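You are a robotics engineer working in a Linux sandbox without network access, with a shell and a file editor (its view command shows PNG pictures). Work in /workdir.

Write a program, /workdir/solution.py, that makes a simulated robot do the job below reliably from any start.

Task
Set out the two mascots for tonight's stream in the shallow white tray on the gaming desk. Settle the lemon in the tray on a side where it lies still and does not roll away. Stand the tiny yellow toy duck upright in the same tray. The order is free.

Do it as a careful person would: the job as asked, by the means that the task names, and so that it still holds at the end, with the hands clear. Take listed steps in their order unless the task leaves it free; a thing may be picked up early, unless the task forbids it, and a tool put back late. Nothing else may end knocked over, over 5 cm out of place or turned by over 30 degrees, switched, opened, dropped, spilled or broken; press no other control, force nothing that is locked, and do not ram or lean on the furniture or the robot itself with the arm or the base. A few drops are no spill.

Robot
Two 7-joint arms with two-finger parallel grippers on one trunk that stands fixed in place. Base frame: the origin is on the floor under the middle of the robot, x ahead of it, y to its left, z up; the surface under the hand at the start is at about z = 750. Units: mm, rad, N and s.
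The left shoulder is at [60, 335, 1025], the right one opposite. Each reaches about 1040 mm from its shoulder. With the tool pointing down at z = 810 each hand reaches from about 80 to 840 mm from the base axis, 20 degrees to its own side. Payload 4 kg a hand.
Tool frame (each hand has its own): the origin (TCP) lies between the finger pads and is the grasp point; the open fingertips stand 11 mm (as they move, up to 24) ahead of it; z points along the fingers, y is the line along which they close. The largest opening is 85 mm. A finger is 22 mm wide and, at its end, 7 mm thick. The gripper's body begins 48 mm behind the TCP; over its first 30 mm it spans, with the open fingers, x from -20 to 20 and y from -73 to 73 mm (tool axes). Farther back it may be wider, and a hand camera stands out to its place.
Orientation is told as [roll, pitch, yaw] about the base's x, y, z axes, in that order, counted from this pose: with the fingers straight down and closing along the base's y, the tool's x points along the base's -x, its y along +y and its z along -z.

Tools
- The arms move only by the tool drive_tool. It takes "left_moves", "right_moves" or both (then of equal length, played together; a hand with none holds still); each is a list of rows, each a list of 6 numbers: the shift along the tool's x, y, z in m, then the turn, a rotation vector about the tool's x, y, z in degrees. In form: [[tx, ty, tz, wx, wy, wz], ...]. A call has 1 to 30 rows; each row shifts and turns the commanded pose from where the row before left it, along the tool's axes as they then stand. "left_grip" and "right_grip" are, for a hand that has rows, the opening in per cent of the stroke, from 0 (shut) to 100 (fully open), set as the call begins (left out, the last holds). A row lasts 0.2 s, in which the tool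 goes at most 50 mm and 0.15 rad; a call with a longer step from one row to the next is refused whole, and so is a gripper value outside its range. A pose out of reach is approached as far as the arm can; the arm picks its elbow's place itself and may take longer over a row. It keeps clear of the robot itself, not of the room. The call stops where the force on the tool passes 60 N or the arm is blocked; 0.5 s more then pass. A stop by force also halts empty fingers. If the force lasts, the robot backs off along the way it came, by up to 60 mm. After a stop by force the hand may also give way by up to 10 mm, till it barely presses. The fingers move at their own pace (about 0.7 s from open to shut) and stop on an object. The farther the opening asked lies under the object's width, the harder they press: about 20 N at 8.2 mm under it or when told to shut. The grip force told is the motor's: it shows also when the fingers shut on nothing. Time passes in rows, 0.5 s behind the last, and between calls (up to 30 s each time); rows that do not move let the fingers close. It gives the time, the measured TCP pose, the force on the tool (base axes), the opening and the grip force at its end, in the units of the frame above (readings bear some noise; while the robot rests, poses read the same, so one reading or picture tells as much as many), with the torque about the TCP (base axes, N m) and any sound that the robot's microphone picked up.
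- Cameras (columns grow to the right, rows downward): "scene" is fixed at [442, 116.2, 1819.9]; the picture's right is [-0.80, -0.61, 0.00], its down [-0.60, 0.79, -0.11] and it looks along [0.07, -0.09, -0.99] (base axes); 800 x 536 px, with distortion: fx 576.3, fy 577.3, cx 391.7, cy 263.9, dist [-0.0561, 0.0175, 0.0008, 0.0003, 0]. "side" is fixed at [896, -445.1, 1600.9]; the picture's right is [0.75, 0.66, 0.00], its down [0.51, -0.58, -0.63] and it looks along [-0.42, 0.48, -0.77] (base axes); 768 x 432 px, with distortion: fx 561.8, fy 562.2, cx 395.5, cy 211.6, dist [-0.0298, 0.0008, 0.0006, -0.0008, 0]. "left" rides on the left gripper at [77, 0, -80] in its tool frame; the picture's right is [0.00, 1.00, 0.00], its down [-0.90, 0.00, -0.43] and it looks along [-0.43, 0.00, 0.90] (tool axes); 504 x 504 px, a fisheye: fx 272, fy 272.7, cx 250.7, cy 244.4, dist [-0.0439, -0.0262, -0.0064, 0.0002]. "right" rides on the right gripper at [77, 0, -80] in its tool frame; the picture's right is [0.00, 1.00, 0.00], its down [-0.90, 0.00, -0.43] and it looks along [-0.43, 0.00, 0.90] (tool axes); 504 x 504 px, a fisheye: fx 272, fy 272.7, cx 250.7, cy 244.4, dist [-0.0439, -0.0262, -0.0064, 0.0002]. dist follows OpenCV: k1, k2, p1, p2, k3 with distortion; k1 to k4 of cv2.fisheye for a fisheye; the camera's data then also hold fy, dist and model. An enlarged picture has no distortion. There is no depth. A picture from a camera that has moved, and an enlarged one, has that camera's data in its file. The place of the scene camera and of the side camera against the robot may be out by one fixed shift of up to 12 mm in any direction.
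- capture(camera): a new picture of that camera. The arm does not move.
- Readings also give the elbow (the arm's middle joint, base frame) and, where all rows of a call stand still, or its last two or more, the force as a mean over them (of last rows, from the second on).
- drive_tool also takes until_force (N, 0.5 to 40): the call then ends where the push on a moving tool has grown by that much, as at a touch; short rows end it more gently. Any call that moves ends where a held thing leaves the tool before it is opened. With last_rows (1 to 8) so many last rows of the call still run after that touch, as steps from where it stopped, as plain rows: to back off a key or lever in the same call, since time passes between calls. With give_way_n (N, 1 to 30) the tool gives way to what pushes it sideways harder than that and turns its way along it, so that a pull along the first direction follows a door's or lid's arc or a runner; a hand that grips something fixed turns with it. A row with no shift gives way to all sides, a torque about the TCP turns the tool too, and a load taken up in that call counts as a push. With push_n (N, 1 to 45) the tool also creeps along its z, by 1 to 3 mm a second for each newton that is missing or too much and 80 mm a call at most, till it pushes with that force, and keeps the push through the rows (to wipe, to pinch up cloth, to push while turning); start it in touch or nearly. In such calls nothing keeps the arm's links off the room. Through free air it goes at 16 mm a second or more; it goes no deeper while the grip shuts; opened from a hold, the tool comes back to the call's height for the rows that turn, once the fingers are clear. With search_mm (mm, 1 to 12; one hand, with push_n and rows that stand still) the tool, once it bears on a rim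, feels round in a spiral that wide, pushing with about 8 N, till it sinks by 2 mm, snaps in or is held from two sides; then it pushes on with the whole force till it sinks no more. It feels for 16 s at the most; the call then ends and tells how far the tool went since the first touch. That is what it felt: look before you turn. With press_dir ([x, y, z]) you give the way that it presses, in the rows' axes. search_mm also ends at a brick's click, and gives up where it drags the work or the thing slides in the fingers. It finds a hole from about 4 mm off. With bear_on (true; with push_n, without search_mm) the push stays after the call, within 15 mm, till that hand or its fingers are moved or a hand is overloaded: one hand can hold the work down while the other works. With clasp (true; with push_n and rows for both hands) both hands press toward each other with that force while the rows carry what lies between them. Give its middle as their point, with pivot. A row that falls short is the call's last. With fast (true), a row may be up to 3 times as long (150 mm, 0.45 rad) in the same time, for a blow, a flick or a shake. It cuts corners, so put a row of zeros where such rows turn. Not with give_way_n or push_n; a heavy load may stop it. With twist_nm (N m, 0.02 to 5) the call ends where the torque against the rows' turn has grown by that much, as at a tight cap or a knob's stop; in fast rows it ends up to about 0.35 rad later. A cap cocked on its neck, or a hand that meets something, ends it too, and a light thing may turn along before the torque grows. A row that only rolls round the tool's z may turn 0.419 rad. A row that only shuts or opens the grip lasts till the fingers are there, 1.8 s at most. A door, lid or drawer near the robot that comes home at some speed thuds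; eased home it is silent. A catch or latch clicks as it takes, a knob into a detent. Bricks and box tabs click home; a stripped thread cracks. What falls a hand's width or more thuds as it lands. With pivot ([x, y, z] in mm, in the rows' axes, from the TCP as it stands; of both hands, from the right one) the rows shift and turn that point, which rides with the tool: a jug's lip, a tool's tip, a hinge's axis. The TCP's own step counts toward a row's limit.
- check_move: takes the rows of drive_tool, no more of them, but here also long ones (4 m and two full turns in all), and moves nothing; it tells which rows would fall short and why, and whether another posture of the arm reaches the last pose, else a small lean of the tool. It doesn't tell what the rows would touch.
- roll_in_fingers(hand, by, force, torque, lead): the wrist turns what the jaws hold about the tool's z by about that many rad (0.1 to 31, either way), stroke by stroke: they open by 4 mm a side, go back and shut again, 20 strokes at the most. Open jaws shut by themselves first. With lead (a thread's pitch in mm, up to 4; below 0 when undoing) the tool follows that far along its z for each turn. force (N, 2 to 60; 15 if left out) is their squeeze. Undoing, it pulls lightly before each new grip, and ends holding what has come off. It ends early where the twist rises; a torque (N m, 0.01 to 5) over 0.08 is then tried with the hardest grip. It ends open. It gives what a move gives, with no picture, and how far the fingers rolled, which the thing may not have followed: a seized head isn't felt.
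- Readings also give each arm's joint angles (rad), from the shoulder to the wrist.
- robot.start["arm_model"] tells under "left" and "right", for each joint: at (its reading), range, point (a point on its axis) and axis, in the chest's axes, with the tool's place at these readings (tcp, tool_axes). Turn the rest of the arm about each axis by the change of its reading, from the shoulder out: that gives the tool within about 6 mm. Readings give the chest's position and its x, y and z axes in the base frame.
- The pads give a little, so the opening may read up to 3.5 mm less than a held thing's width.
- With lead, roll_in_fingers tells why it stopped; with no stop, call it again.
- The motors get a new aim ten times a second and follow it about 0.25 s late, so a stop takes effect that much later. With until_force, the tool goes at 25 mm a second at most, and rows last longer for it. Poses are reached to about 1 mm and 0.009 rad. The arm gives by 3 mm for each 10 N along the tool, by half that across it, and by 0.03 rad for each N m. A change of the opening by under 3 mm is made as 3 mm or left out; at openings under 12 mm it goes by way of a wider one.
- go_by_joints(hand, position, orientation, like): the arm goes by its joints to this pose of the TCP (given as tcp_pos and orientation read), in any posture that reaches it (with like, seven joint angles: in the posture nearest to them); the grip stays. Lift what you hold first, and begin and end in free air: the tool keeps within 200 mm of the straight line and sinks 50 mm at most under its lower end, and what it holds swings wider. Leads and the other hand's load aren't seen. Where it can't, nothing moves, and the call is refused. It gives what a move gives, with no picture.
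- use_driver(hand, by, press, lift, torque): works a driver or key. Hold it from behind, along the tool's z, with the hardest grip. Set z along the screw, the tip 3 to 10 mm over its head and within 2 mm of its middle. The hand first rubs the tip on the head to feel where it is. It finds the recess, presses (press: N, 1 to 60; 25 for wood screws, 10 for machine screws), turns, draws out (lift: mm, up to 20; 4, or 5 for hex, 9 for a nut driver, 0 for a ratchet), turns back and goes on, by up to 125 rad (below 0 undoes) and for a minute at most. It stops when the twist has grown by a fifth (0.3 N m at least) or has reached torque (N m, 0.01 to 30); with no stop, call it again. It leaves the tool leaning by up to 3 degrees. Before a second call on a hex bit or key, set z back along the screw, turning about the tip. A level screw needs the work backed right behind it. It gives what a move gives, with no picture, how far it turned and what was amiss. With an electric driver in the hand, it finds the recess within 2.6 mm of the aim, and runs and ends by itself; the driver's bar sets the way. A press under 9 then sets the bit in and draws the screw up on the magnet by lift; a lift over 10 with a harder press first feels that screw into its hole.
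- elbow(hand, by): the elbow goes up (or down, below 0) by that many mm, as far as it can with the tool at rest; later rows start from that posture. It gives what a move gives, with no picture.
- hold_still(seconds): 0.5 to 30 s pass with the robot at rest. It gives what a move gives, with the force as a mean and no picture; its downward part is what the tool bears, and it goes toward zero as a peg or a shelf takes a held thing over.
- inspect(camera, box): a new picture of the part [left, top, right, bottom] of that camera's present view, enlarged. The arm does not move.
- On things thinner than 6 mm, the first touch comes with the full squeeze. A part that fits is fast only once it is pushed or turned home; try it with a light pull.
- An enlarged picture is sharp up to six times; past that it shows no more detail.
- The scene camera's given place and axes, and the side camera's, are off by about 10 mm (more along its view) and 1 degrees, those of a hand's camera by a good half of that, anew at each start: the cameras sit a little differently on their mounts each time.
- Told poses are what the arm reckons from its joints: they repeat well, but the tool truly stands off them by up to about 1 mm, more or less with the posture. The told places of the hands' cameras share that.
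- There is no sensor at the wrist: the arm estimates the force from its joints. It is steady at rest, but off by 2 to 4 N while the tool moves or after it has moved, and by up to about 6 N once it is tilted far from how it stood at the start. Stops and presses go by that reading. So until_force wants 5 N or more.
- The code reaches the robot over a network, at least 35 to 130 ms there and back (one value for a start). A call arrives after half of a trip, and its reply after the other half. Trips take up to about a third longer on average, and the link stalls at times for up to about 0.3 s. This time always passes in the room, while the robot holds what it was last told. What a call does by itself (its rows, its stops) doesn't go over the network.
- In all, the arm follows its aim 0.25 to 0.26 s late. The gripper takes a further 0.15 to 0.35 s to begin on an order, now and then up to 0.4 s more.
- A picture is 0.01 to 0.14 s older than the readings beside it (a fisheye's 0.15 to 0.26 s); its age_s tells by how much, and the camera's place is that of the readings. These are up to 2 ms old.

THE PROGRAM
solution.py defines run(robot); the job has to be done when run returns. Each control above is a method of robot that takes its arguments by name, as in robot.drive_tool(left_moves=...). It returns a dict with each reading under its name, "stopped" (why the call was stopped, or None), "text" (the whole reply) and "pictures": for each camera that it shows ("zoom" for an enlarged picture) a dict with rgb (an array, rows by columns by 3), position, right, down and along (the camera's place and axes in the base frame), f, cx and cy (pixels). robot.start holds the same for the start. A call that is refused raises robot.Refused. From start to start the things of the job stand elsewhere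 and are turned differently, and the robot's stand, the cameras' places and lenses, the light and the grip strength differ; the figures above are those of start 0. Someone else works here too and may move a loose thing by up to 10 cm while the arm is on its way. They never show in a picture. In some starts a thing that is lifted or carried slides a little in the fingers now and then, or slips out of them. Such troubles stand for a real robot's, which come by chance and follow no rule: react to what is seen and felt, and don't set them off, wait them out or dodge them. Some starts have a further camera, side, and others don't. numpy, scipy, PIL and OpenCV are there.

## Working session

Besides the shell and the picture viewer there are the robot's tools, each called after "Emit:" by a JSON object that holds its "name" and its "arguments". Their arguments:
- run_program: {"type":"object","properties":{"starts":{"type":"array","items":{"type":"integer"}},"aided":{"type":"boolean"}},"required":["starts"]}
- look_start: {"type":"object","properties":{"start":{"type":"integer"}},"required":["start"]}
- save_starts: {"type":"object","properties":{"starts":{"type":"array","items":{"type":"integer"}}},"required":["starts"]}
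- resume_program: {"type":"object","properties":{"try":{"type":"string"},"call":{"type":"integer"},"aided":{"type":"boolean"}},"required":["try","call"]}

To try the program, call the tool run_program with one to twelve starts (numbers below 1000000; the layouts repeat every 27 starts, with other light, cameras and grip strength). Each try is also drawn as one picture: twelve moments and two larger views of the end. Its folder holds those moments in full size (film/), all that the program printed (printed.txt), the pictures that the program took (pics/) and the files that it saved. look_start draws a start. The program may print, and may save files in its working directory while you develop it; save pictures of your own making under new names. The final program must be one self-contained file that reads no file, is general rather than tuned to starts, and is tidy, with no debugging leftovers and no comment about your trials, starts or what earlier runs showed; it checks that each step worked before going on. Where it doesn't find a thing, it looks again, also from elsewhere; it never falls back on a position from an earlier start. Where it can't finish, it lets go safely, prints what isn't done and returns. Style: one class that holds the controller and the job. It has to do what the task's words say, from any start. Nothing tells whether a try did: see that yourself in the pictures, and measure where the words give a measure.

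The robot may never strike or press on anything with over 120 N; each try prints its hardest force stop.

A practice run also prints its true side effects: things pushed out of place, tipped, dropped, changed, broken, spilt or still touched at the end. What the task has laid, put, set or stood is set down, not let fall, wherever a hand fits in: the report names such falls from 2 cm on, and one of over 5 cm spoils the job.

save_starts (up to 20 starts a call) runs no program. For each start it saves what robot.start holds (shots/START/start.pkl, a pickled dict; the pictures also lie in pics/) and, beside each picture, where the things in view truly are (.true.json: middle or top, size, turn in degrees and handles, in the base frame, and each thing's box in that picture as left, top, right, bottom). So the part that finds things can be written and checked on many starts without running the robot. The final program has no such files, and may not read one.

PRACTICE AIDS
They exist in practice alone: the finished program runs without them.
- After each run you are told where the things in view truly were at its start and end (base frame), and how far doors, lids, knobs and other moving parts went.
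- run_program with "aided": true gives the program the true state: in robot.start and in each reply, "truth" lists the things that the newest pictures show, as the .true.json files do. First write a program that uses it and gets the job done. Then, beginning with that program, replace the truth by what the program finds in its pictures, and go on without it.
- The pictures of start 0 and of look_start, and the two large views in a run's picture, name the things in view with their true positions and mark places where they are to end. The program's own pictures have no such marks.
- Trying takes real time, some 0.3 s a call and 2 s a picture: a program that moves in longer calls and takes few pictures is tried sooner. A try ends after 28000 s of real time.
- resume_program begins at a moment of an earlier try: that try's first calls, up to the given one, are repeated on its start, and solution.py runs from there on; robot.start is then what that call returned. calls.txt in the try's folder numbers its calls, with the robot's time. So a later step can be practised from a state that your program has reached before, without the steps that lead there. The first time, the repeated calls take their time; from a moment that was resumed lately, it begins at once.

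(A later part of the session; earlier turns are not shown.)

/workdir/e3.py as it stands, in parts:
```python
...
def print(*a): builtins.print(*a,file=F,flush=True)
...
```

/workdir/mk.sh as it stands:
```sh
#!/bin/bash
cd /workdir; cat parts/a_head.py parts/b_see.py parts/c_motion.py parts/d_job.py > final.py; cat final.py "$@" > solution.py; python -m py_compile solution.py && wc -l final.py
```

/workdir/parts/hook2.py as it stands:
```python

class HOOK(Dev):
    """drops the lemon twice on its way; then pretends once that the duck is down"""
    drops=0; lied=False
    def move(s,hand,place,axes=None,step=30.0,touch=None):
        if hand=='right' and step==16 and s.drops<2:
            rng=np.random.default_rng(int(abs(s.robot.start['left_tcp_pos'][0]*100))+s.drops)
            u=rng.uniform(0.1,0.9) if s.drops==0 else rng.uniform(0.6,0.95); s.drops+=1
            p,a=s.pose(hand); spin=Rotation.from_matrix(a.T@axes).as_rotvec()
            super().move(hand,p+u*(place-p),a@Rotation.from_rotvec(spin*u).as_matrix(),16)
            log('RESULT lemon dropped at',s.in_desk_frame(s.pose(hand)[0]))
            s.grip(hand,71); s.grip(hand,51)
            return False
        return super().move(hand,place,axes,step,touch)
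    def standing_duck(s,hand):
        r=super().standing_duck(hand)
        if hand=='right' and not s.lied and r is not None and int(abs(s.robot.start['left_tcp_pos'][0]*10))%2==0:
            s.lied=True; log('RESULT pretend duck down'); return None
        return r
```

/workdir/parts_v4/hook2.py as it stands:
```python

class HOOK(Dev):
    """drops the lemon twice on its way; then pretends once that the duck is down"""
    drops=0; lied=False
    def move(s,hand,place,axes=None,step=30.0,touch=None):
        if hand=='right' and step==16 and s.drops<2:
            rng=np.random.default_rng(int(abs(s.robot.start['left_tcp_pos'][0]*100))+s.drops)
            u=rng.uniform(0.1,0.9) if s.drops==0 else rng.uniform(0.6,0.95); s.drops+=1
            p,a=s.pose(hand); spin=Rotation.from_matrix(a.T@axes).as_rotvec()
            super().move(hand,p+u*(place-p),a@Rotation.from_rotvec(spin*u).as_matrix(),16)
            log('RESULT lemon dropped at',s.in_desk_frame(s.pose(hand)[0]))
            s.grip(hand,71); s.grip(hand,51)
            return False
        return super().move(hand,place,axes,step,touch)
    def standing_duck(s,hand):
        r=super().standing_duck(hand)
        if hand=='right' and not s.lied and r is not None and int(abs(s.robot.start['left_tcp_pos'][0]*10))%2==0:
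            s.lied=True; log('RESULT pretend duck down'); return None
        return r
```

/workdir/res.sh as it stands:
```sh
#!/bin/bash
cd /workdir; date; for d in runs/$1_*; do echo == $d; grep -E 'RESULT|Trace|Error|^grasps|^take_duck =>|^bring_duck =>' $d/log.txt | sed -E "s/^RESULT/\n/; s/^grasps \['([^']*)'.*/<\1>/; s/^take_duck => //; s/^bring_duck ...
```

Emit:
{"name": "run_program", "arguments": {"starts": [48,49,50,51], "aided": true}}

```text
start 48: the program ran to its end; ended at 589 s after 413 calls; force stops 0; side effects: none; picture: runs/025_start48/film.png
truly, at the start (base frame, mm): lemon middle [364.0, -311.0, 778.0], turned -3.0 degrees; badge blanks tray top [340.0, -160.0, 753.0], turned -90.0 degrees; toy duck middle [710.0, 236.0, 862.0], turned -57.0 degrees; midi keyboard c sharp three key middle [533.0, -381.0, 783.0], turned to -0.0 degrees (shut 0.0, open 4.0); midi keyboard d sharp three key middle [533.0, -400.0, 783.0], turned to -0.0 degrees (shut 0.0, open 4.0); midi keyboard c three key middle [512.0, -369.0, 777.0], turned to -0.0 degrees (shut 0.0, open 4.0); midi keyboard d three key middle [507.0, -390.0, 777.0], turned to -0.0 degrees (shut 0.0, open 4.0); midi keyboard e three key middle [512.0, -411.0, 777.0], turned to -0.0 degrees (shut 0.0, open 4.0); midi keyboard f sharp three key middle [533.0, -439.0, 783.0], turned to -0.0 degrees (shut 0.0, open 4.0); midi keyboard f three key middle [512.0, -428.0, 777.0], turned to -0.0 degrees (shut 0.0, open 4.0); midi keyboard tone knob middle [617.0, -382.0, 797.0], turned to 0.0 degrees (shut 0.0, open 270.0); midi keyboard g three key middle [507.0, -449.0, 777.0], turned to -0.0 degrees (shut 0.0, open 4.0); midi keyboard g sharp three key middle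 [533.0, -459.0, 783.0], turned to -0.0 degrees (shut 0.0, open 4.0); midi keyboard space knob middle [617.0, -416.0, 797.0], turned to 60.0 degrees (shut 0.0, open 270.0); midi keyboard a three key middle [507.0, -469.0, 777.0], turned to -0.0 degrees (shut 0.0, open 4.0); midi keyboard a sharp three key middle [533.0, -479.0, 783.0], turned to -0.0 degrees (shut 0.0, open 4.0)
truly, at the end (base frame, mm): lemon middle [364.0, -311.0, 778.0], turned -3.0 degrees; badge blanks tray top [340.0, -160.0, 753.0], turned -90.0 degrees; toy duck middle [382.0, -155.0, 766.0], turned 126.0 degrees; midi keyboard g three key middle [507.0, -449.0, 777.0], turned to -0.0 degrees (shut 0.0, open 4.0); midi keyboard a three key middle [507.0, -469.0, 777.0], turned to -0.0 degrees (shut 0.0, open 4.0); monitor mono key middle [535.0, 144.0, 790.0], slid to -0.0 (shut 0.0, open 3.0); midi keyboard f three key middle [512.0, -428.0, 777.0], turned to -0.0 degrees (shut 0.0, open 4.0); midi keyboard g sharp three key middle [533.0, -459.0, 783.0], turned to -0.0 degrees (shut 0.0, open 4.0); midi keyboard f sharp three key middle [533.0, -439.0, 783.0], turned to -0.0 degrees (shut 0.0, open 4.0); midi keyboard e three key middle [512.0, -411.0, 777.0], turned to -0.0 degrees (shut 0.0, open 4.0); midi keyboard b three key middle [512.0, -490.0, 777.0], turned to -0.0 degrees (shut 0.0, open 4.0); midi keyboard a sharp three key middle [533.0, -479.0, 783.0], turned to -0.0 degrees (shut 0.0, open 4.0); midi keyboard d three key middle [507.0, -390.0, 777.0], turned to -0.0 degrees (shut 0.0, open 4.0); midi keyboard c four key middle [512.0, -507.0, 777.0], turned to -0.0 degrees (shut 0.0, open 4.0); stream pad intro key middle [402.0, 124.0, 772.0], slid to -0.0 (shut 0.0, open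 3.0); midi keyboard d sharp three key middle [533.0, -400.0, 783.0], turned to -0.0 degrees (shut 0.0, open 4.0)
truly, parts that move: midi keyboard c sharp three key turns from 0 (shut) to 4 (open) degrees: -0 at the start, -0 to -0 on the way, -0 at the end; midi keyboard d sharp three key turns from 0 (shut) to 4 (open) degrees: -0 at the start, -0 to -0 on the way, -0 at the end; midi keyboard c three key turns from 0 (shut) to 4 (open) degrees: -0 at the start, -0 to -0 on the way, -0 at the end; midi keyboard d three key turns from 0 (shut) to 4 (open) degrees: -0 at the start, -0 to -0 on the way, -0 at the end; midi keyboard e three key turns from 0 (shut) to 4 (open) degrees: -0 at the start, -0 to -0 on the way, -0 at the end; midi keyboard f sharp three key turns from 0 (shut) to 4 (open) degrees: -0 at the start, -0 to -0 on the way, -0 at the end; midi keyboard f three key turns from 0 (shut) to 4 (open) degrees: -0 at the start, -0 to -0 on the way, -0 at the end; midi keyboard tone knob turns from 0 (shut) to 270 (open) degrees: 0 at the start, 0 to 0 on the way, 0 at the end

start 49: the program ran to its end; ended at 570 s after 459 calls; force stops 0; side effects: none; picture: runs/025_start49/film.png
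truly, at the start (base frame, mm): lemon middle [425.0, -439.0, 778.0], turned -90.0 degrees; badge blanks tray top [340.0, -160.0, 753.0], turned -90.0 degrees; toy duck middle [732.0, 222.0, 862.0], turned 94.0 degrees; headphone level knob middle [594.0, 151.0, 808.0], turned to 40.0 degrees (shut 0.0, open 270.0); monitor mono key middle [535.0, 144.0, 790.0], slid to -0.0 (shut 0.0, open 3.0); monitor volume knob middle [554.0, 212.0, 803.0], turned to 90.0 degrees (shut 0.0, open 270.0); laptop undo key middle [602.0, -32.0, 774.0], slid to -0.0 (shut 0.0, open 3.0); monitor controller middle [575.0, 215.0, 781.0], turned -82.0 degrees; interface gain knob middle [680.0, 230.0, 829.0], turned to 0.0 degrees (shut 0.0, open 270.0); stream pad desk key middle [400.0, 98.0, 772.0], slid to -0.0 (shut 0.0, open 3.0); stream pad booth key middle [398.0, 71.0, 772.0], slid to -0.0 (shut 0.0, open 3.0); stream pad intro key middle [402.0, 124.0, 772.0], slid to -0.0 (shut 0.0, open 3.0); stream pad break key middle [396.0, 45.0, 772.0], slid to -0.0 (shut 0.0, open 3.0); stream pad live key middle [404.0, 150.0, 772.0], slid to -0.0 (shut 0.0, open 3.0); stream pad end key middle [394.0, 18.0, 772.0], slid to -0.0 (shut 0.0, open 3.0); input trim knob middle [576.0, 282.0, 808.0], turned to 130.0 degrees (shut 0.0, open 270.0)
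truly, at the end (base frame, mm): lemon middle [425.0, -439.0, 778.0], turned -90.0 degrees; badge blanks tray top [340.0, -161.0, 753.0], turned -90.0 degrees; toy duck middle [386.0, -162.0, 766.0], turned 68.0 degrees; midi keyboard g three key middle [507.0, -449.0, 777.0], turned to -0.0 degrees (shut 0.0, open 4.0); midi keyboard a three key middle [507.0, -469.0, 777.0], turned to -0.0 degrees (shut 0.0, open 4.0); midi keyboard f three key middle [512.0, -428.0, 777.0], turned to -0.0 degrees (shut 0.0, open 4.0); monitor mono key middle [535.0, 144.0, 790.0], slid to -0.0 (shut 0.0, open 3.0); midi keyboard g sharp three key middle [533.0, -459.0, 783.0], turned to -0.0 degrees (shut 0.0, open 4.0); midi keyboard f sharp three key middle [533.0, -440.0, 783.0], turned to -0.0 degrees (shut 0.0, open 4.0); midi keyboard e three key middle [512.0, -411.0, 777.0], turned to -0.0 degrees (shut 0.0, open 4.0); midi keyboard b three key middle [512.0, -490.0, 777.0], turned to -0.0 degrees (shut 0.0, open 4.0); midi keyboard a sharp three key middle [533.0, -479.0, 783.0], turned to -0.0 degrees (shut 0.0, open 4.0); midi keyboard d three key middle [507.0, -391.0, 777.0], turned to -0.0 degrees (shut 0.0, open 4.0); midi keyboard c four key middle [512.0, -507.0, 777.0], turned to -0.0 degrees (shut 0.0, open 4.0); midi keyboard d sharp three key middle [533.0, -400.0, 783.0], turned to -0.0 degrees (shut 0.0, open 4.0); stream pad intro key middle [402.0, 124.0, 772.0], slid to -0.0 (shut 0.0, open 3.0)
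truly, parts that move: headphone level knob turns from 0 (shut) to 270 (open) degrees: 40 at the start, 40 to 40 on the way, 40 at the end; monitor mono key slides from 0 (shut) to 3 (open) mm: -0 at the start, -0 to -0 on the way, -0 at the end; monitor volume knob turns from 0 (shut) to 270 (open) degrees: 90 at the start, 90 to 90 on the way, 90 at the end; laptop undo key slides from 0 (shut) to 3 (open) mm: -0 at the start, -0 to -0 on the way, -0 at the end; interface gain knob turns from 0 (shut) to 270 (open) degrees: 0 at the start, 0 to 0 on the way, 0 at the end; stream pad desk key slides from 0 (shut) to 3 (open) mm: -0 at the start, -0 to -0 on the way, -0 at the end; stream pad booth key slides from 0 (shut) to 3 (open) mm: -0 at the start, -0 to -0 on the way, -0 at the end; stream pad intro key slides from 0 (shut) to 3 (open) mm: -0 at the start, -0 to -0 on the way, -0 at the end
The duck did not arrive in the fingers; looking for it again.
The duck did not arrive in the fingers; looking for it again.
The duck did not arrive in the fingers; looking for it again.

start 50: the program ran to its end; ended at 485 s after 386 calls; force stops 0; side effects: none; picture: runs/025_start50/film.png
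truly, at the start (base frame, mm): lemon middle [276.0, -259.0, 778.0], turned -11.0 degrees; badge blanks tray top [340.0, -110.0, 753.0], turned -90.0 degrees; toy duck middle [695.0, 364.0, 862.0], turned 169.0 degrees; midi keyboard c three key middle [512.0, -320.0, 777.0], turned to -0.0 degrees (shut 0.0, open 4.0); midi keyboard c sharp three key middle [533.0, -331.0, 783.0], turned to -0.0 degrees (shut 0.0, open 4.0); midi keyboard d three key middle [507.0, -341.0, 777.0], turned to -0.0 degrees (shut 0.0, open 4.0); midi keyboard d sharp three key middle [533.0, -350.0, 783.0], turned to -0.0 degrees (shut 0.0, open 4.0); midi keyboard e three key middle [512.0, -361.0, 777.0], turned to -0.0 degrees (shut 0.0, open 4.0); midi keyboard f three key middle [512.0, -378.0, 777.0], turned to -0.0 degrees (shut 0.0, open 4.0); midi keyboard tone knob middle [617.0, -332.0, 797.0], turned to 0.0 degrees (shut 0.0, open 270.0); midi keyboard f sharp three key middle [533.0, -390.0, 783.0], turned to -0.0 degrees (shut 0.0, open 4.0); midi keyboard g three key middle [507.0, -399.0, 777.0], turned to -0.0 degrees (shut 0.0, open 4.0); midi keyboard space knob middle [617.0, -366.0, 797.0], turned to 60.0 degrees (shut 0.0, open 270.0); midi keyboard g sharp three key middle [533.0, -409.0, 783.0], turned to -0.0 degrees (shut 0.0, open 4.0); laptop save key middle [602.0, -182.0, 774.0], slid to -0.0 (shut 0.0, open 3.0); midi keyboard a three key middle [507.0, -419.0, 777.0], turned to -0.0 degrees (shut 0.0, open 4.0)
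truly, at the end (base frame, mm): lemon middle [276.0, -259.0, 778.0], turned -11.0 degrees; badge blanks tray top [340.0, -112.0, 753.0], turned -90.0 degrees; toy duck middle [385.0, -113.0, 766.0], turned 53.0 degrees; midi keyboard d four key middle [507.0, -478.0, 777.0], turned to -0.0 degrees (shut 0.0, open 4.0); midi keyboard c four key middle [512.0, -457.0, 777.0], turned to -0.0 degrees (shut 0.0, open 4.0); midi keyboard b three key middle [512.0, -440.0, 777.0], turned to -0.0 degrees (shut 0.0, open 4.0); midi keyboard a three key middle [507.0, -419.0, 777.0], turned to -0.0 degrees (shut 0.0, open 4.0); midi keyboard c sharp four key middle [533.0, -468.0, 783.0], turned to -0.0 degrees (shut 0.0, open 4.0); midi keyboard a sharp three key middle [533.0, -429.0, 783.0], turned to -0.0 degrees (shut 0.0, open 4.0); midi keyboard g three key middle [507.0, -399.0, 777.0], turned to -0.0 degrees (shut 0.0, open 4.0); midi keyboard e four key middle [512.0, -499.0, 777.0], turned to -0.0 degrees (shut 0.0, open 4.0); midi keyboard d sharp four key middle [533.0, -488.0, 783.0], turned to -0.0 degrees (shut 0.0, open 4.0); midi keyboard g sharp three key middle [533.0, -409.0, 783.0], turned to -0.0 degrees (shut 0.0, open 4.0); stream pad booth key middle [398.0, 121.0, 772.0], slid to -0.0 (shut 0.0, open 3.0); midi keyboard f four key middle [512.0, -516.0, 777.0], turned to -0.0 degrees (shut 0.0, open 4.0); stream pad break key middle [396.0, 95.0, 772.0], slid to -0.0 (shut 0.0, open 3.0)
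truly, parts that move: midi keyboard c three key turns from 0 (shut) to 4 (open) degrees: -0 at the start, -0 to -0 on the way, -0 at the end; midi keyboard c sharp three key turns from 0 (shut) to 4 (open) degrees: -0 at the start, -0 to -0 on the way, -0 at the end; midi keyboard d three key turns from 0 (shut) to 4 (open) degrees: -0 at the start, -0 to -0 on the way, -0 at the end; midi keyboard d sharp three key turns from 0 (shut) to 4 (open) degrees: -0 at the start, -0 to -0 on the way, -0 at the end; midi keyboard e three key turns from 0 (shut) to 4 (open) degrees: -0 at the start, -0 to -0 on the way, -0 at the end; midi keyboard f three key turns from 0 (shut) to 4 (open) degrees: -0 at the start, -0 to -0 on the way, -0 at the end; midi keyboard tone knob turns from 0 (shut) to 270 (open) degrees: 0 at the start, 0 to 0 on the way, 0 at the end; midi keyboard f sharp three key turns from 0 (shut) to 4 (open) degrees: -0 at the start, -0 to -0 on the way, -0 at the end

start 51: the program ran to its end; ended at 527 s after 412 calls; force stops 0; side effects: none; picture: runs/025_start51/film.png
truly, at the start (base frame, mm): lemon middle [441.0, -499.0, 778.0], turned -93.0 degrees; badge blanks tray top [390.0, -210.0, 753.0], turned -90.0 degrees; toy duck middle [761.0, 183.0, 862.0], turned -107.0 degrees; stream pad cam two key middle [422.0, 23.0, 772.0], slid to -0.0 (shut 0.0, open 3.0); stream pad chat key middle [420.0, -3.0, 772.0], slid to -0.0 (shut 0.0, open 3.0); stream pad cam one key middle [424.0, 49.0, 772.0], slid to -0.0 (shut 0.0, open 3.0); stream pad ads key middle [418.0, -30.0, 772.0], slid to -0.0 (shut 0.0, open 3.0); stream pad clip key middle [426.0, 76.0, 772.0], slid to -0.0 (shut 0.0, open 3.0); stream pad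 booth key middle [448.0, 21.0, 772.0], slid to -0.0 (shut 0.0, open 3.0); stream pad break key middle [446.0, -5.0, 772.0], slid to -0.0 (shut 0.0, open 3.0); stream pad desk key middle [450.0, 48.0, 772.0], slid to -0.0 (shut 0.0, open 3.0); stream pad end key middle [444.0, -32.0, 772.0], slid to -0.0 (shut 0.0, open 3.0); stream pad intro key middle [452.0, 74.0, 772.0], slid to -0.0 (shut 0.0, open 3.0); stream pad mute key middle [428.0, 102.0, 772.0], slid to -0.0 (shut 0.0, open 3.0); stream key pad middle [408.0, 38.0, 758.0], turned -94.0 degrees; stream pad live key middle [454.0, 100.0, 772.0], slid to -0.0 (shut 0.0, open 3.0)
truly, at the end (base frame, mm): lemon middle [441.0, -499.0, 778.0], turned -93.0 degrees; badge blanks tray top [390.0, -210.0, 753.0], turned -90.0 degrees; toy duck middle [436.0, -210.0, 766.0], turned 69.0 degrees; desk microphone middle [478.0, 305.0, 947.0], turned -28.0 degrees; smoked glass jar middle [408.0, 180.0, 800.0], turned -90.0 degrees; stream pad live key middle [454.0, 100.0, 772.0], slid to -0.0 (shut 0.0, open 3.0); stream pad mute key middle [428.0, 102.0, 772.0], slid to -0.0 (shut 0.0, open 3.0); stream pad intro key middle [452.0, 74.0, 772.0], slid to -0.0 (shut 0.0, open 3.0); stream pad clip key middle [426.0, 76.0, 772.0], slid to -0.0 (shut 0.0, open 3.0); stream pad desk key middle [450.0, 48.0, 772.0], slid to -0.0 (shut 0.0, open 3.0); stream pad cam one key middle [424.0, 49.0, 772.0], slid to -0.0 (shut 0.0, open 3.0); stream pad booth key middle [448.0, 21.0, 772.0], slid to -0.0 (shut 0.0, open 3.0); midi keyboard d three key middle [557.0, -441.0, 777.0], turned to -0.0 degrees (shut 0.0, open 4.0); stream pad cam two key middle [422.0, 23.0, 772.0], slid to -0.0 (shut 0.0, open 3.0); monitor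 mono key middle [585.0, 94.0, 790.0], slid to -0.0 (shut 0.0, open 3.0); midi keyboard e three key middle [562.0, -461.0, 777.0], turned to -0.0 degrees (shut 0.0, open 4.0)
truly, parts that move: stream pad cam two key slides from 0 (shut) to 3 (open) mm: -0 at the start, -0 to -0 on the way, -0 at the end; stream pad chat key slides from 0 (shut) to 3 (open) mm: -0 at the start, -0 to -0 on the way, -0 at the end; stream pad cam one key slides from 0 (shut) to 3 (open) mm: -0 at the start, -0 to -0 on the way, -0 at the end; stream pad ads key slides from 0 (shut) to 3 (open) mm: -0 at the start, -0 to -0 on the way, -0 at the end; stream pad clip key slides from 0 (shut) to 3 (open) mm: -0 at the start, -0 to -0 on the way, -0 at the end; stream pad booth key slides from 0 (shut) to 3 (open) mm: -0 at the start, -0 to -0 on the way, -0 at the end; stream pad break key slides from 0 (shut) to 3 (open) mm: -0 at the start, -0 to -0 on the way, -0 at the end; stream pad desk key slides from 0 (shut) to 3 (open) mm: -0 at the start, -0 to -0 on the way, -0 at the end
```

```bash
cd /workdir && ./res.sh 025 | cut -c1-330; python t16.py 25 | grep SLIP; grep -h "see .* duck None" -B1 runs/025_*/log.txt | grep -c None
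```

```text
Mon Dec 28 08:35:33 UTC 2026
== runs/025_start48
<34 sl 35 (0,0) lift 0> held BT  
 first True 61 <-19 sl 0 (-3,0) lift 0> held  
 drop 0 at [42.4 4.8 42.2] -> last seen [35.5 1.9 7. ] tilt 90 <13 sl 0 (3,0) lift 0> held BT <49 sl 55 (0,0) lift 0> held BT  
 True calls 94 175 secs 118 [44. 5.3 13. ] tilt 0 <-47 sl 0 (3,0) lift 0> held  
 drop 1 at [182. 152.3 63. ] -> last seen [191.8 146.7 27. ] tilt 105 <64 sl 0 (3,0) lift 0> held BT <50 sl 55 (0,0) lift 0> held BT  
 True calls 209 295 secs 127 [47.2 5.2 13. ] tilt 0 <82 sl 0 (3,-5) lift 0> held  
 drop 2 at [167.8 145.5 63. ] -> last seen [170. 119.6 26. ] tilt 96 <40 sl 0 (3,0) lift 0> held BT <48 sl 55 (0,0) lift 0> held BT  
 True calls 329 412 secs 124 [42.3 7.6 13. ] tilt 0 
== runs/025_start49
<34 sl 35 (0,0) lift 0> held BT  
 first True 59 <-48 sl 0 (3,0) lift 0> held  
 drop 0 at [115.5 117.3 63. ] -> last seen [51.7 20.5 7. ] tilt 96 <4 sl 0 (3,5) lift 0> held BT <52 sl 55 (0,0) lift 0> held BF <3 sl 0 (3,0) lift 0> held BT  
 True calls 92 198 secs 139 [47.9 -1.5 13. ] tilt 0 <-19 sl 0 (3,0) lift 0> held  
 drop 1 at [255.5 173. 63. ] -> last seen [247.1 140.1 26. ] tilt 97 <-0 sl 20 (-6,0) lift 0> held BF <98 sl 0 (-3,0) lift 0> held BT <48 sl 55 (0,0) lift 0> held BT  
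 True calls 232 355 secs 163 [44.8 7.5 13. ] tilt 0 <5 sl 0 (3,0) lift 0> held  
 drop 2 at [40.6 0.8 44.3] -> last seen [57.4 -5.6 13. ] tilt 0 <-1 sl 0 (3,0) lift 0> held BF <-24 sl 0 (3,0) lift 0> held BT  
 True calls 392 458 secs 69 [48.3 0.1 13. ] tilt 0 
== runs/025_start50
<41 sl 35 (0,0) lift 0> changed <34 sl 35 (0,0) lift 0> held BT  
 first True 68 <7 sl 0 (3,0) lift 0> held  
 drop 0 at [99.7 97.4 51.8] -> last seen [ 89.8 121.4 4. ] tilt 90 <-1 sl 0 (3,0) lift 0> held BT <51 sl 55 (0,0) lift 0> held BT  
 True calls 104 188 secs 117 [46.1 -1.1 13. ] tilt 0 <-21 sl 0 (3,0) lift 0> held  
 drop 1 at [85.9 77.2 45. ] -> last seen [72.2 66.6 4. ] tilt 96 <67 sl 0 (3,0) lift 0> held BT <57 sl 55 (0,0) lift 0> held BT  
 True calls 221 307 secs 108 [43.8 3. 13. ] tilt 0 <20 sl 0 (3,0) lift 0> held  
 drop 2 at [240. 169.5 63. ] -> last seen [250.5 179.5 32. ] tilt 0 <31 sl 0 (3,0) lift 0> held BT  
 True calls 344 385 secs 48 [45.4 -0. 13. ] tilt 0 
== runs/025_start51
<34 sl 35 (0,0) lift 0> held BT  
 first True 61 <-34 sl 0 (-3,0) lift 0> held  
 drop 0 at [113.4 116.6 61.5] -> last seen [114.2 106.4 4. ] tilt 90 <3 sl 0 (0,0) lift 0> held BT <50 sl 55 (0,0) lift 0> held BT  
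 True calls 95 180 secs 117 [50. 6.9 13. ] tilt 0 <-15 sl 0 (3,0) lift 0> held  
 drop 1 at [103.1 102. 55.5] -> last seen [-59.9 87. 4. ] tilt 96 <-60 sl 0 (3,0) lift 0> held BT <77 sl 0 (-3,0) lift 0> held BT <51 sl 55 (0,0) lift 0> held BT  
 True calls 214 338 secs 170 [44. 4.9 13. ] tilt 0 <-4 sl 0 (3,0) lift 0> held  
 drop 2 at [43.5 3.9 45. ] -> last seen [53.8 1.6 13. ] tilt 0 <-17 sl 0 (3,0) lift 0> held BT  
 True calls 372 410 secs 39 [48.5 -0.3 13. ] tilt 0 
025_start48 sag (8, 292) lid 28@41 speaker 42@40 mixer 31@41 laptop -5@346 pad 25@234
025_start49 sag (8, 90) lid 37@39 mixer 22@39 laptop -5@253 pad 19@258
025_start50 sag (10, 288) mic 30@19 cable 33@22 lid 36@48 speaker 30@46 mixer 23@48 laptop -4@364 pad 6@122
025_start51 sag (17, 3) mic 38@146 lid 33@41 speaker 43@40 mixer 26@41 laptop 2@119 pad 14@115
025_start49 from [20.  9. 27.] w 19 f 40 t 3 dist 28 at [15.  4. 47.] SLIP move 2
025_start49 from [243. 144.  50.] w 18 f 40 t 15 dist 320 at [ 7. -1. 51.] SLIP move 5
025_start49 from [59. -5. 28.] w 17 f 40 t 3 dist 28 at [49. -1. 47.] SLIP move 2
5
```

```bash
cd /workdir; sed -i "s/ and int(abs(s.robot.start\['left_tcp_pos'\]\[0\]\*10))%2==0//; s/drops=0; lied/drops=1; lied/" parts/hook2.py && ./mk.sh parts/dev.py parts/hook2.py
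```

```text
989 final.py
```

Emit:
{"name": "run_program", "arguments": {"starts": [52,53], "aided": true}}

```text
start 52: the program ran to its end; ended at 307 s after 259 calls; force stops 0; side effects: none; picture: runs/026_start52/film.png
truly, at the start (base frame, mm): lemon middle [356.0, -294.0, 778.0], turned -72.0 degrees; badge blanks tray top [340.0, -110.0, 753.0], turned -90.0 degrees; toy duck middle [726.0, 281.0, 862.0], turned -167.0 degrees; headphone level knob middle [594.0, 201.0, 808.0], turned to 40.0 degrees (shut 0.0, open 270.0); monitor mono key middle [535.0, 194.0, 790.0], slid to -0.0 (shut 0.0, open 3.0); monitor volume knob middle [554.0, 262.0, 803.0], turned to 90.0 degrees (shut 0.0, open 270.0); stream pad desk key middle [400.0, 148.0, 772.0], slid to -0.0 (shut 0.0, open 3.0); stream pad intro key middle [402.0, 174.0, 772.0], slid to -0.0 (shut 0.0, open 3.0); stream pad booth key middle [398.0, 121.0, 772.0], slid to -0.0 (shut 0.0, open 3.0); monitor controller middle [575.0, 265.0, 781.0], turned -82.0 degrees; stream pad live key middle [404.0, 200.0, 772.0], slid to -0.0 (shut 0.0, open 3.0); interface gain knob middle [680.0, 280.0, 829.0], turned to 0.0 degrees (shut 0.0, open 270.0); stream pad break key middle [396.0, 95.0, 772.0], slid to -0.0 (shut 0.0, open 3.0); input trim knob middle [576.0, 332.0, 808.0], turned to 130.0 degrees (shut 0.0, open 270.0); laptop undo key middle [602.0, 18.0, 774.0], slid to -0.0 (shut 0.0, open 3.0); monitor mute key middle [517.0, 322.0, 790.0], slid to -0.0 (shut 0.0, open 3.0)
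truly, at the end (base frame, mm): lemon middle [313.0, -102.0, 781.0], turned 9.0 degrees; badge blanks tray top [342.0, -102.0, 753.0], turned -89.0 degrees; toy duck middle [389.0, -100.0, 766.0], turned 72.0 degrees; midi keyboard d four key middle [507.0, -478.0, 777.0], turned to -0.0 degrees (shut 0.0, open 4.0); midi keyboard c four key middle [512.0, -457.0, 777.0], turned to -0.0 degrees (shut 0.0, open 4.0); midi keyboard b three key middle [512.0, -440.0, 777.0], turned to -0.0 degrees (shut 0.0, open 4.0); midi keyboard a three key middle [507.0, -419.0, 777.0], turned to -0.0 degrees (shut 0.0, open 4.0); midi keyboard c sharp four key middle [533.0, -468.0, 783.0], turned to -0.0 degrees (shut 0.0, open 4.0); midi keyboard a sharp three key middle [533.0, -429.0, 783.0], turned to -0.0 degrees (shut 0.0, open 4.0); midi keyboard g three key middle [507.0, -399.0, 777.0], turned to -0.0 degrees (shut 0.0, open 4.0); midi keyboard e four key middle [512.0, -499.0, 777.0], turned to -0.0 degrees (shut 0.0, open 4.0); midi keyboard d sharp four key middle [533.0, -488.0, 783.0], turned to -0.0 degrees (shut 0.0, open 4.0); midi keyboard g sharp three key middle [533.0, -409.0, 783.0], turned to -0.0 degrees (shut 0.0, open 4.0); stream pad booth key middle [398.0, 121.0, 772.0], slid to -0.0 (shut 0.0, open 3.0); midi keyboard f four key middle [512.0, -516.0, 777.0], turned to -0.0 degrees (shut 0.0, open 4.0); stream pad break key middle [396.0, 95.0, 772.0], slid to -0.0 (shut 0.0, open 3.0)
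truly, parts that move: headphone level knob turns from 0 (shut) to 270 (open) degrees: 40 at the start, 40 to 40 on the way, 40 at the end; monitor mono key slides from 0 (shut) to 3 (open) mm: -0 at the start, -0 to -0 on the way, -0 at the end; monitor volume knob turns from 0 (shut) to 270 (open) degrees: 90 at the start, 90 to 90 on the way, 90 at the end; stream pad desk key slides from 0 (shut) to 3 (open) mm: -0 at the start, -0 to -0 on the way, -0 at the end; stream pad intro key slides from 0 (shut) to 3 (open) mm: -0 at the start, -0 to -0 on the way, -0 at the end; stream pad booth key slides from 0 (shut) to 3 (open) mm: -0 at the start, -0 to -0 on the way, -0 at the end; stream pad live key slides from 0 (shut) to 3 (open) mm: -0 at the start, -0 to -0 on the way, -0 at the end; interface gain knob turns from 0 (shut) to 270 (open) degrees: 0 at the start, 0 to 0 on the way, 0 at the end
The lemon did not arrive in the fingers; looking for it again.
The duck stands in the tray.
The lemon lies still in the tray.

start 53: the program ran to its end; ended at 346 s after 246 calls; force stops 0; side effects: none; picture: runs/026_start53/film.png
truly, at the start (base frame, mm): lemon middle [327.0, -371.0, 778.0], turned 112.0 degrees; badge blanks tray top [390.0, -210.0, 753.0], turned -90.0 degrees; toy duck middle [773.0, 185.0, 862.0], turned -61.0 degrees; stream pad desk key middle [450.0, 48.0, 772.0], slid to -0.0 (shut 0.0, open 3.0); stream pad intro key middle [452.0, 74.0, 772.0], slid to -0.0 (shut 0.0, open 3.0); stream pad cam one key middle [424.0, 49.0, 772.0], slid to -0.0 (shut 0.0, open 3.0); stream pad booth key middle [448.0, 21.0, 772.0], slid to -0.0 (shut 0.0, open 3.0); stream pad clip key middle [426.0, 76.0, 772.0], slid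 to -0.0 (shut 0.0, open 3.0); stream pad live key middle [454.0, 100.0, 772.0], slid to -0.0 (shut 0.0, open 3.0); stream pad cam two key middle [422.0, 23.0, 772.0], slid to -0.0 (shut 0.0, open 3.0); stream pad mute key middle [428.0, 102.0, 772.0], slid to -0.0 (shut 0.0, open 3.0); stream pad break key middle [446.0, -5.0, 772.0], slid to -0.0 (shut 0.0, open 3.0); stream pad chat key middle [420.0, -3.0, 772.0], slid to -0.0 (shut 0.0, open 3.0); smoked glass jar middle [408.0, 180.0, 800.0], turned -90.0 degrees; stream pad end key middle [444.0, -32.0, 772.0], slid to -0.0 (shut 0.0, open 3.0); stream pad ads key middle [418.0, -30.0, 772.0], slid to -0.0 (shut 0.0, open 3.0)
truly, at the end (base frame, mm): lemon middle [361.0, -211.0, 780.0], turned 170.0 degrees; badge blanks tray top [390.0, -210.0, 753.0], turned -90.0 degrees; toy duck middle [431.0, -210.0, 766.0], turned -113.0 degrees; desk microphone middle [478.0, 305.0, 947.0], turned -28.0 degrees; smoked glass jar middle [408.0, 180.0, 800.0], turned -90.0 degrees; stream pad live key middle [454.0, 100.0, 772.0], slid to -0.0 (shut 0.0, open 3.0); stream pad mute key middle [428.0, 102.0, 772.0], slid to -0.0 (shut 0.0, open 3.0); stream pad intro key middle [452.0, 74.0, 772.0], slid to -0.0 (shut 0.0, open 3.0); stream pad clip key middle [426.0, 76.0, 772.0], slid to -0.0 (shut 0.0, open 3.0); stream pad desk key middle [450.0, 48.0, 772.0], slid to -0.0 (shut 0.0, open 3.0); stream pad cam one key middle [424.0, 49.0, 772.0], slid to -0.0 (shut 0.0, open 3.0); stream pad booth key middle [448.0, 21.0, 772.0], slid to -0.0 (shut 0.0, open 3.0); stream pad cam two key middle [422.0, 23.0, 772.0], slid to -0.0 (shut 0.0, open 3.0); midi keyboard d three key middle [557.0, -441.0, 777.0], turned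 to -0.0 degrees (shut 0.0, open 4.0); monitor mono key middle [585.0, 94.0, 790.0], slid to -0.0 (shut 0.0, open 3.0); midi keyboard e three key middle [562.0, -461.0, 777.0], turned to -0.0 degrees (shut 0.0, open 4.0)
truly, parts that move: stream pad desk key slides from 0 (shut) to 3 (open) mm: -0 at the start, -0 to -0 on the way, -0 at the end; stream pad intro key slides from 0 (shut) to 3 (open) mm: -0 at the start, -0 to -0 on the way, -0 at the end; stream pad cam one key slides from 0 (shut) to 3 (open) mm: -0 at the start, -0 to -0 on the way, -0 at the end; stream pad booth key slides from 0 (shut) to 3 (open) mm: -0 at the start, -0 to -0 on the way, -0 at the end; stream pad clip key slides from 0 (shut) to 3 (open) mm: -0 at the start, -0 to -0 on the way, -0 at the end; stream pad live key slides from 0 (shut) to 3 (open) mm: -0 at the start, -0 to -0 on the way, -0 at the end; stream pad cam two key slides from 0 (shut) to 3 (open) mm: -0 at the start, -0 to -0 on the way, -0 at the end; stream pad mute key slides from 0 (shut) to 3 (open) mm: -0 at the start, -0 to -0 on the way, -0 at the end
The lemon did not arrive in the fingers; looking for it again.
The duck stands in the tray.
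The lemon lies still in the tray.
```

```bash
cd /workdir; ./mk.sh && python - <<'EOF'
import ast,re,collections
s=open('solution.py').read(); t=ast.parse(s)
names=[n.name for n in ast.walk(t) if isinstance(n,ast.FunctionDef)]+[x.id for n in t.body if isinstance(n,ast.Assign) for tg in n.targets for x in ast.walk(tg) if isinstance(x,ast.Name)]
print([n for n in names if len(re.findall(r'\b'+n+r'\b',s))<2])
print(max(map(len,s.split('\n'))), [l for l in s.split('\n') if '#' in l and '----' not in l], 'open(' in s, 'truth' in s)
EOF
```

```text
989 final.py
['run', '__init__']
116 ["# Places for the mascots, from the middle of the tray's floor along its length and width.", "# The duck, which bounces far, goes to the end that is away from the desk's edge.", "# A loudspeaker hangs close behind the duck's perch, so the hand comes in slanted toward it.", '# The hand can stand up a lying duck whose foot points this way, give or take 22 degrees.', "# The desk's equipment as boxes, from the tray: middle (x, y), half sizes, turn and top.", "# Fingertips may touch the laptop's base and the duck's perch, but not the laptop's keys or lid,", '# the mixer, key pad, loudspeaker, keyboard or mouse.', '# The top of the microphone, over which the left elbow passes.', "# The duck's way from the perch, low over open ground on which it can be picked up again.", '# shape: a union of ellipsoids (middle, radii); axis: its long axis; area: as seen, on average;', '# look: the radius of a close look; slack: of its outline; heights: at which its middle may be;', '# stops: the distances at which the nearing hand looks at it again;', '# lookouts: places (from the tray), headings and slants from which a hand searches for it.', '    # Each slice has its middle and half size along x, its half size along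 y, and its z.'] False False
```

Emit:
{"name": "run_program", "arguments": {"starts": [110,111,112,113,114,115,116,117,118,119]}}

```text
start 110: the program ran to its end; ended at 256 s after 231 calls; force stops 0; side effects: duck tipped; picture: runs/027_start110/film.png
truly, at the start (base frame, mm): lemon middle [405.0, -450.0, 778.0], turned 145.0 degrees; badge blanks tray top [340.0, -160.0, 753.0], turned -90.0 degrees; toy duck middle [743.0, 256.0, 862.0], turned 72.0 degrees; headphone level knob middle [594.0, 151.0, 808.0], turned to 40.0 degrees (shut 0.0, open 270.0); monitor mono key middle [535.0, 144.0, 790.0], slid to -0.0 (shut 0.0, open 3.0); monitor volume knob middle [554.0, 212.0, 803.0], turned to 90.0 degrees (shut 0.0, open 270.0); laptop undo key middle [602.0, -32.0, 774.0], slid to -0.0 (shut 0.0, open 3.0); interface gain knob middle [680.0, 230.0, 829.0], turned to 0.0 degrees (shut 0.0, open 270.0); monitor controller middle [575.0, 215.0, 781.0], turned -82.0 degrees; stream pad desk key middle [400.0, 98.0, 772.0], slid to -0.0 (shut 0.0, open 3.0); stream pad booth key middle [398.0, 71.0, 772.0], slid to -0.0 (shut 0.0, open 3.0); stream pad intro key middle [402.0, 124.0, 772.0], slid to -0.0 (shut 0.0, open 3.0); stream pad break key middle [396.0, 45.0, 772.0], slid to -0.0 (shut 0.0, open 3.0); stream pad live key middle [404.0, 150.0, 772.0], slid to -0.0 (shut 0.0, open 3.0); input trim knob middle [576.0, 282.0, 808.0], turned to 130.0 degrees (shut 0.0, open 270.0); stream pad end key middle [394.0, 18.0, 772.0], slid to -0.0 (shut 0.0, open 3.0)
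truly, at the end (base frame, mm): lemon middle [311.0, -163.0, 781.0], turned -176.0 degrees; badge blanks tray top [340.0, -160.0, 753.0], turned -90.0 degrees; toy duck middle [672.0, 138.0, 758.0], turned 23.0 degrees; midi keyboard g three key middle [507.0, -449.0, 777.0], turned to -0.0 degrees (shut 0.0, open 4.0); midi keyboard a three key middle [507.0, -469.0, 777.0], turned to -0.0 degrees (shut 0.0, open 4.0); midi keyboard f three key middle [512.0, -428.0, 777.0], turned to -0.0 degrees (shut 0.0, open 4.0); monitor mono key middle [535.0, 144.0, 790.0], slid to -0.0 (shut 0.0, open 3.0); midi keyboard g sharp three key middle [533.0, -459.0, 783.0], turned to -0.0 degrees (shut 0.0, open 4.0); midi keyboard f sharp three key middle [533.0, -440.0, 783.0], turned to -0.0 degrees (shut 0.0, open 4.0); midi keyboard e three key middle [512.0, -411.0, 777.0], turned to -0.0 degrees (shut 0.0, open 4.0); midi keyboard b three key middle [512.0, -490.0, 777.0], turned to -0.0 degrees (shut 0.0, open 4.0); midi keyboard a sharp three key middle [533.0, -479.0, 783.0], turned to -0.0 degrees (shut 0.0, open 4.0); midi keyboard d three key middle [507.0, -391.0, 777.0], turned to -0.0 degrees (shut 0.0, open 4.0); midi keyboard c four key middle [512.0, -507.0, 777.0], turned to -0.0 degrees (shut 0.0, open 4.0); midi keyboard d sharp three key middle [533.0, -400.0, 783.0], turned to -0.0 degrees (shut 0.0, open 4.0); stream pad intro key middle [402.0, 124.0, 772.0], slid to -0.0 (shut 0.0, open 3.0)
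truly, parts that move: headphone level knob turns from 0 (shut) to 270 (open) degrees: 40 at the start, 40 to 40 on the way, 40 at the end; monitor mono key slides from 0 (shut) to 3 (open) mm: -0 at the start, -0 to -0 on the way, -0 at the end; monitor volume knob turns from 0 (shut) to 270 (open) degrees: 90 at the start, 90 to 90 on the way, 90 at the end; laptop undo key slides from 0 (shut) to 3 (open) mm: -0 at the start, -0 to -0 on the way, -0 at the end; interface gain knob turns from 0 (shut) to 270 (open) degrees: 0 at the start, 0 to 0 on the way, 0 at the end; stream pad desk key slides from 0 (shut) to 3 (open) mm: -0 at the start, -0 to -0 on the way, -0 at the end; stream pad booth key slides from 0 (shut) to 3 (open) mm: -0 at the start, -0 to -0 on the way, -0 at the end; stream pad intro key slides from 0 (shut) to 3 (open) mm: -0 at the start, -0 to -0 on the way, -0 at the end
The duck did not arrive in the fingers; looking for it again.
Not done: standing the duck in the tray.
The lemon lies still in the tray.

start 111: the program ran to its end; ended at 123 s after 109 calls; force stops 0; side effects: none; picture: runs/027_start111/film.png
truly, at the start (base frame, mm): lemon middle [312.0, -234.0, 778.0], turned -66.0 degrees; badge blanks tray top [340.0, -110.0, 753.0], turned -90.0 degrees; toy duck middle [701.0, 316.0, 862.0], turned 170.0 degrees; headphone level knob middle [594.0, 201.0, 808.0], turned to 40.0 degrees (shut 0.0, open 270.0); monitor mono key middle [535.0, 194.0, 790.0], slid to -0.0 (shut 0.0, open 3.0); monitor volume knob middle [554.0, 262.0, 803.0], turned to 90.0 degrees (shut 0.0, open 270.0); desk microphone middle [428.0, 405.0, 947.0], turned -28.0 degrees; midi keyboard c three key middle [512.0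, -320.0, 777.0], turned to -0.0 degrees (shut 0.0, open 4.0); input trim knob middle [576.0, 332.0, 808.0], turned to 130.0 degrees (shut 0.0, open 270.0); midi keyboard c sharp three key middle [533.0, -331.0, 783.0], turned to -0.0 degrees (shut 0.0, open 4.0); monitor mute key middle [517.0, 322.0, 790.0], slid to -0.0 (shut 0.0, open 3.0); monitor controller middle [575.0, 265.0, 781.0], turned -82.0 degrees; midi keyboard d three key middle [507.0, -341.0, 777.0], turned to -0.0 degrees (shut 0.0, open 4.0); stream pad live key middle [404.0, 200.0, 772.0], slid to -0.0 (shut 0.0, open 3.0); midi keyboard d sharp three key middle [533.0, -350.0, 783.0], turned to -0.0 degrees (shut 0.0, open 4.0); stream pad intro key middle [402.0, 174.0, 772.0], slid to -0.0 (shut 0.0, open 3.0)
truly, at the end (base frame, mm): lemon middle [311.0, -110.0, 781.0], turned 3.0 degrees; badge blanks tray top [340.0, -110.0, 753.0], turned -90.0 degrees; toy duck middle [386.0, -109.0, 766.0], turned 95.0 degrees; midi keyboard d four key middle [507.0, -478.0, 777.0], turned to -0.0 degrees (shut 0.0, open 4.0); midi keyboard c four key middle [512.0, -457.0, 777.0], turned to -0.0 degrees (shut 0.0, open 4.0); midi keyboard b three key middle [512.0, -440.0, 777.0], turned to -0.0 degrees (shut 0.0, open 4.0); midi keyboard a three key middle [507.0, -419.0, 777.0], turned to -0.0 degrees (shut 0.0, open 4.0); midi keyboard c sharp four key middle [533.0, -468.0, 783.0], turned to -0.0 degrees (shut 0.0, open 4.0); midi keyboard a sharp three key middle [533.0, -429.0, 783.0], turned to -0.0 degrees (shut 0.0, open 4.0); midi keyboard g three key middle [507.0, -399.0, 777.0], turned to -0.0 degrees (shut 0.0, open 4.0); midi keyboard e four key middle [512.0, -499.0, 777.0], turned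 to -0.0 degrees (shut 0.0, open 4.0); midi keyboard d sharp four key middle [533.0, -488.0, 783.0], turned to -0.0 degrees (shut 0.0, open 4.0); midi keyboard g sharp three key middle [533.0, -409.0, 783.0], turned to -0.0 degrees (shut 0.0, open 4.0); midi keyboard f four key middle [512.0, -516.0, 777.0], turned to -0.0 degrees (shut 0.0, open 4.0); stream pad booth key middle [398.0, 121.0, 772.0], slid to -0.0 (shut 0.0, open 3.0); stream pad break key middle [396.0, 95.0, 772.0], slid to -0.0 (shut 0.0, open 3.0)
truly, parts that move: headphone level knob turns from 0 (shut) to 270 (open) degrees: 40 at the start, 40 to 40 on the way, 40 at the end; monitor mono key slides from 0 (shut) to 3 (open) mm: -0 at the start, -0 to -0 on the way, -0 at the end; monitor volume knob turns from 0 (shut) to 270 (open) degrees: 90 at the start, 90 to 90 on the way, 90 at the end; midi keyboard c three key turns from 0 (shut) to 4 (open) degrees: -0 at the start, -0 to -0 on the way, -0 at the end; input trim knob turns from 0 (shut) to 270 (open) degrees: 130 at the start, 130 to 130 on the way, 130 at the end; midi keyboard c sharp three key turns from 0 (shut) to 4 (open) degrees: -0 at the start, -0 to -0 on the way, -0 at the end; monitor mute key slides from 0 (shut) to 3 (open) mm: -0 at the start, -0 to -0 on the way, -0 at the end; midi keyboard d three key turns from 0 (shut) to 4 (open) degrees: -0 at the start, -0 to -0 on the way, -0 at the end
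The duck stands in the tray.
The lemon lies still in the tray.

start 112: the program ran to its end; ended at 151 s after 108 calls; force stops 0; side effects: none; picture: runs/027_start112/film.png
truly, at the start (base frame, mm): lemon middle [351.0, -408.0, 778.0], turned 164.0 degrees; badge blanks tray top [390.0, -210.0, 753.0], turned -90.0 degrees; toy duck middle [751.0, 251.0, 862.0], turned -3.0 degrees; midi keyboard c three key middle [562.0, -419.0, 777.0], turned to -0.0 degrees (shut 0.0, open 4.0); midi keyboard d three key middle [557.0, -440.0, 777.0], turned to -0.0 degrees (shut 0.0, open 4.0); midi keyboard c sharp three key middle [583.0, -431.0, 783.0], turned to -0.0 degrees (shut 0.0, open 4.0); monitor mono key middle [585.0, 94.0, 790.0], slid to -0.0 (shut 0.0, open 3.0); midi keyboard d sharp three key middle [583.0, -450.0, 783.0], turned to -0.0 degrees (shut 0.0, open 4.0); monitor volume knob middle [604.0, 162.0, 803.0], turned to 90.0 degrees (shut 0.0, open 270.0); headphone level knob middle [644.0, 101.0, 808.0], turned to 40.0 degrees (shut 0.0, open 270.0); midi keyboard e three key middle [562.0, -461.0, 777.0], turned to -0.0 degrees (shut 0.0, open 4.0); midi keyboard f three key middle [562.0, -478.0, 777.0], turned to -0.0 degrees (shut 0.0, open 4.0); desk microphone middle [478.0, 305.0, 947.0], turned -28.0 degrees; midi keyboard f sharp three key middle [583.0, -489.0, 783.0], turned to -0.0 degrees (shut 0.0, open 4.0); midi keyboard g three key middle [557.0, -499.0, 777.0], turned to -0.0 degrees (shut 0.0, open 4.0); midi keyboard g sharp three key middle [583.0, -509.0, 783.0], turned to -0.0 degrees (shut 0.0, open 4.0)
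truly, at the end (base frame, mm): lemon middle [361.0, -212.0, 781.0], turned -177.0 degrees; badge blanks tray top [390.0, -210.0, 753.0], turned -90.0 degrees; toy duck middle [432.0, -210.0, 766.0], turned -80.0 degrees; desk microphone middle [478.0, 305.0, 947.0], turned -28.0 degrees; smoked glass jar middle [408.0, 180.0, 800.0], turned -90.0 degrees; stream pad live key middle [454.0, 101.0, 772.0], slid to -0.0 (shut 0.0, open 3.0); stream pad mute key middle [428.0, 102.0, 772.0], slid to -0.0 (shut 0.0, open 3.0); stream pad intro key middle [452.0, 74.0, 772.0], slid to -0.0 (shut 0.0, open 3.0); stream pad clip key middle [426.0, 76.0, 772.0], slid to -0.0 (shut 0.0, open 3.0); stream pad desk key middle [450.0, 48.0, 772.0], slid to -0.0 (shut 0.0, open 3.0); stream pad cam one key middle [424.0, 50.0, 772.0], slid to -0.0 (shut 0.0, open 3.0); stream pad booth key middle [448.0, 21.0, 772.0], slid to -0.0 (shut 0.0, open 3.0); stream pad cam two key middle [422.0, 23.0, 772.0], slid to -0.0 (shut 0.0, open 3.0); midi keyboard d three key middle [557.0, -440.0, 777.0], turned to -0.0 degrees (shut 0.0, open 4.0); monitor mono key middle [585.0, 94.0, 790.0], slid to -0.0 (shut 0.0, open 3.0); midi keyboard e three key middle [562.0, -461.0, 777.0], turned to -0.0 degrees (shut 0.0, open 4.0)
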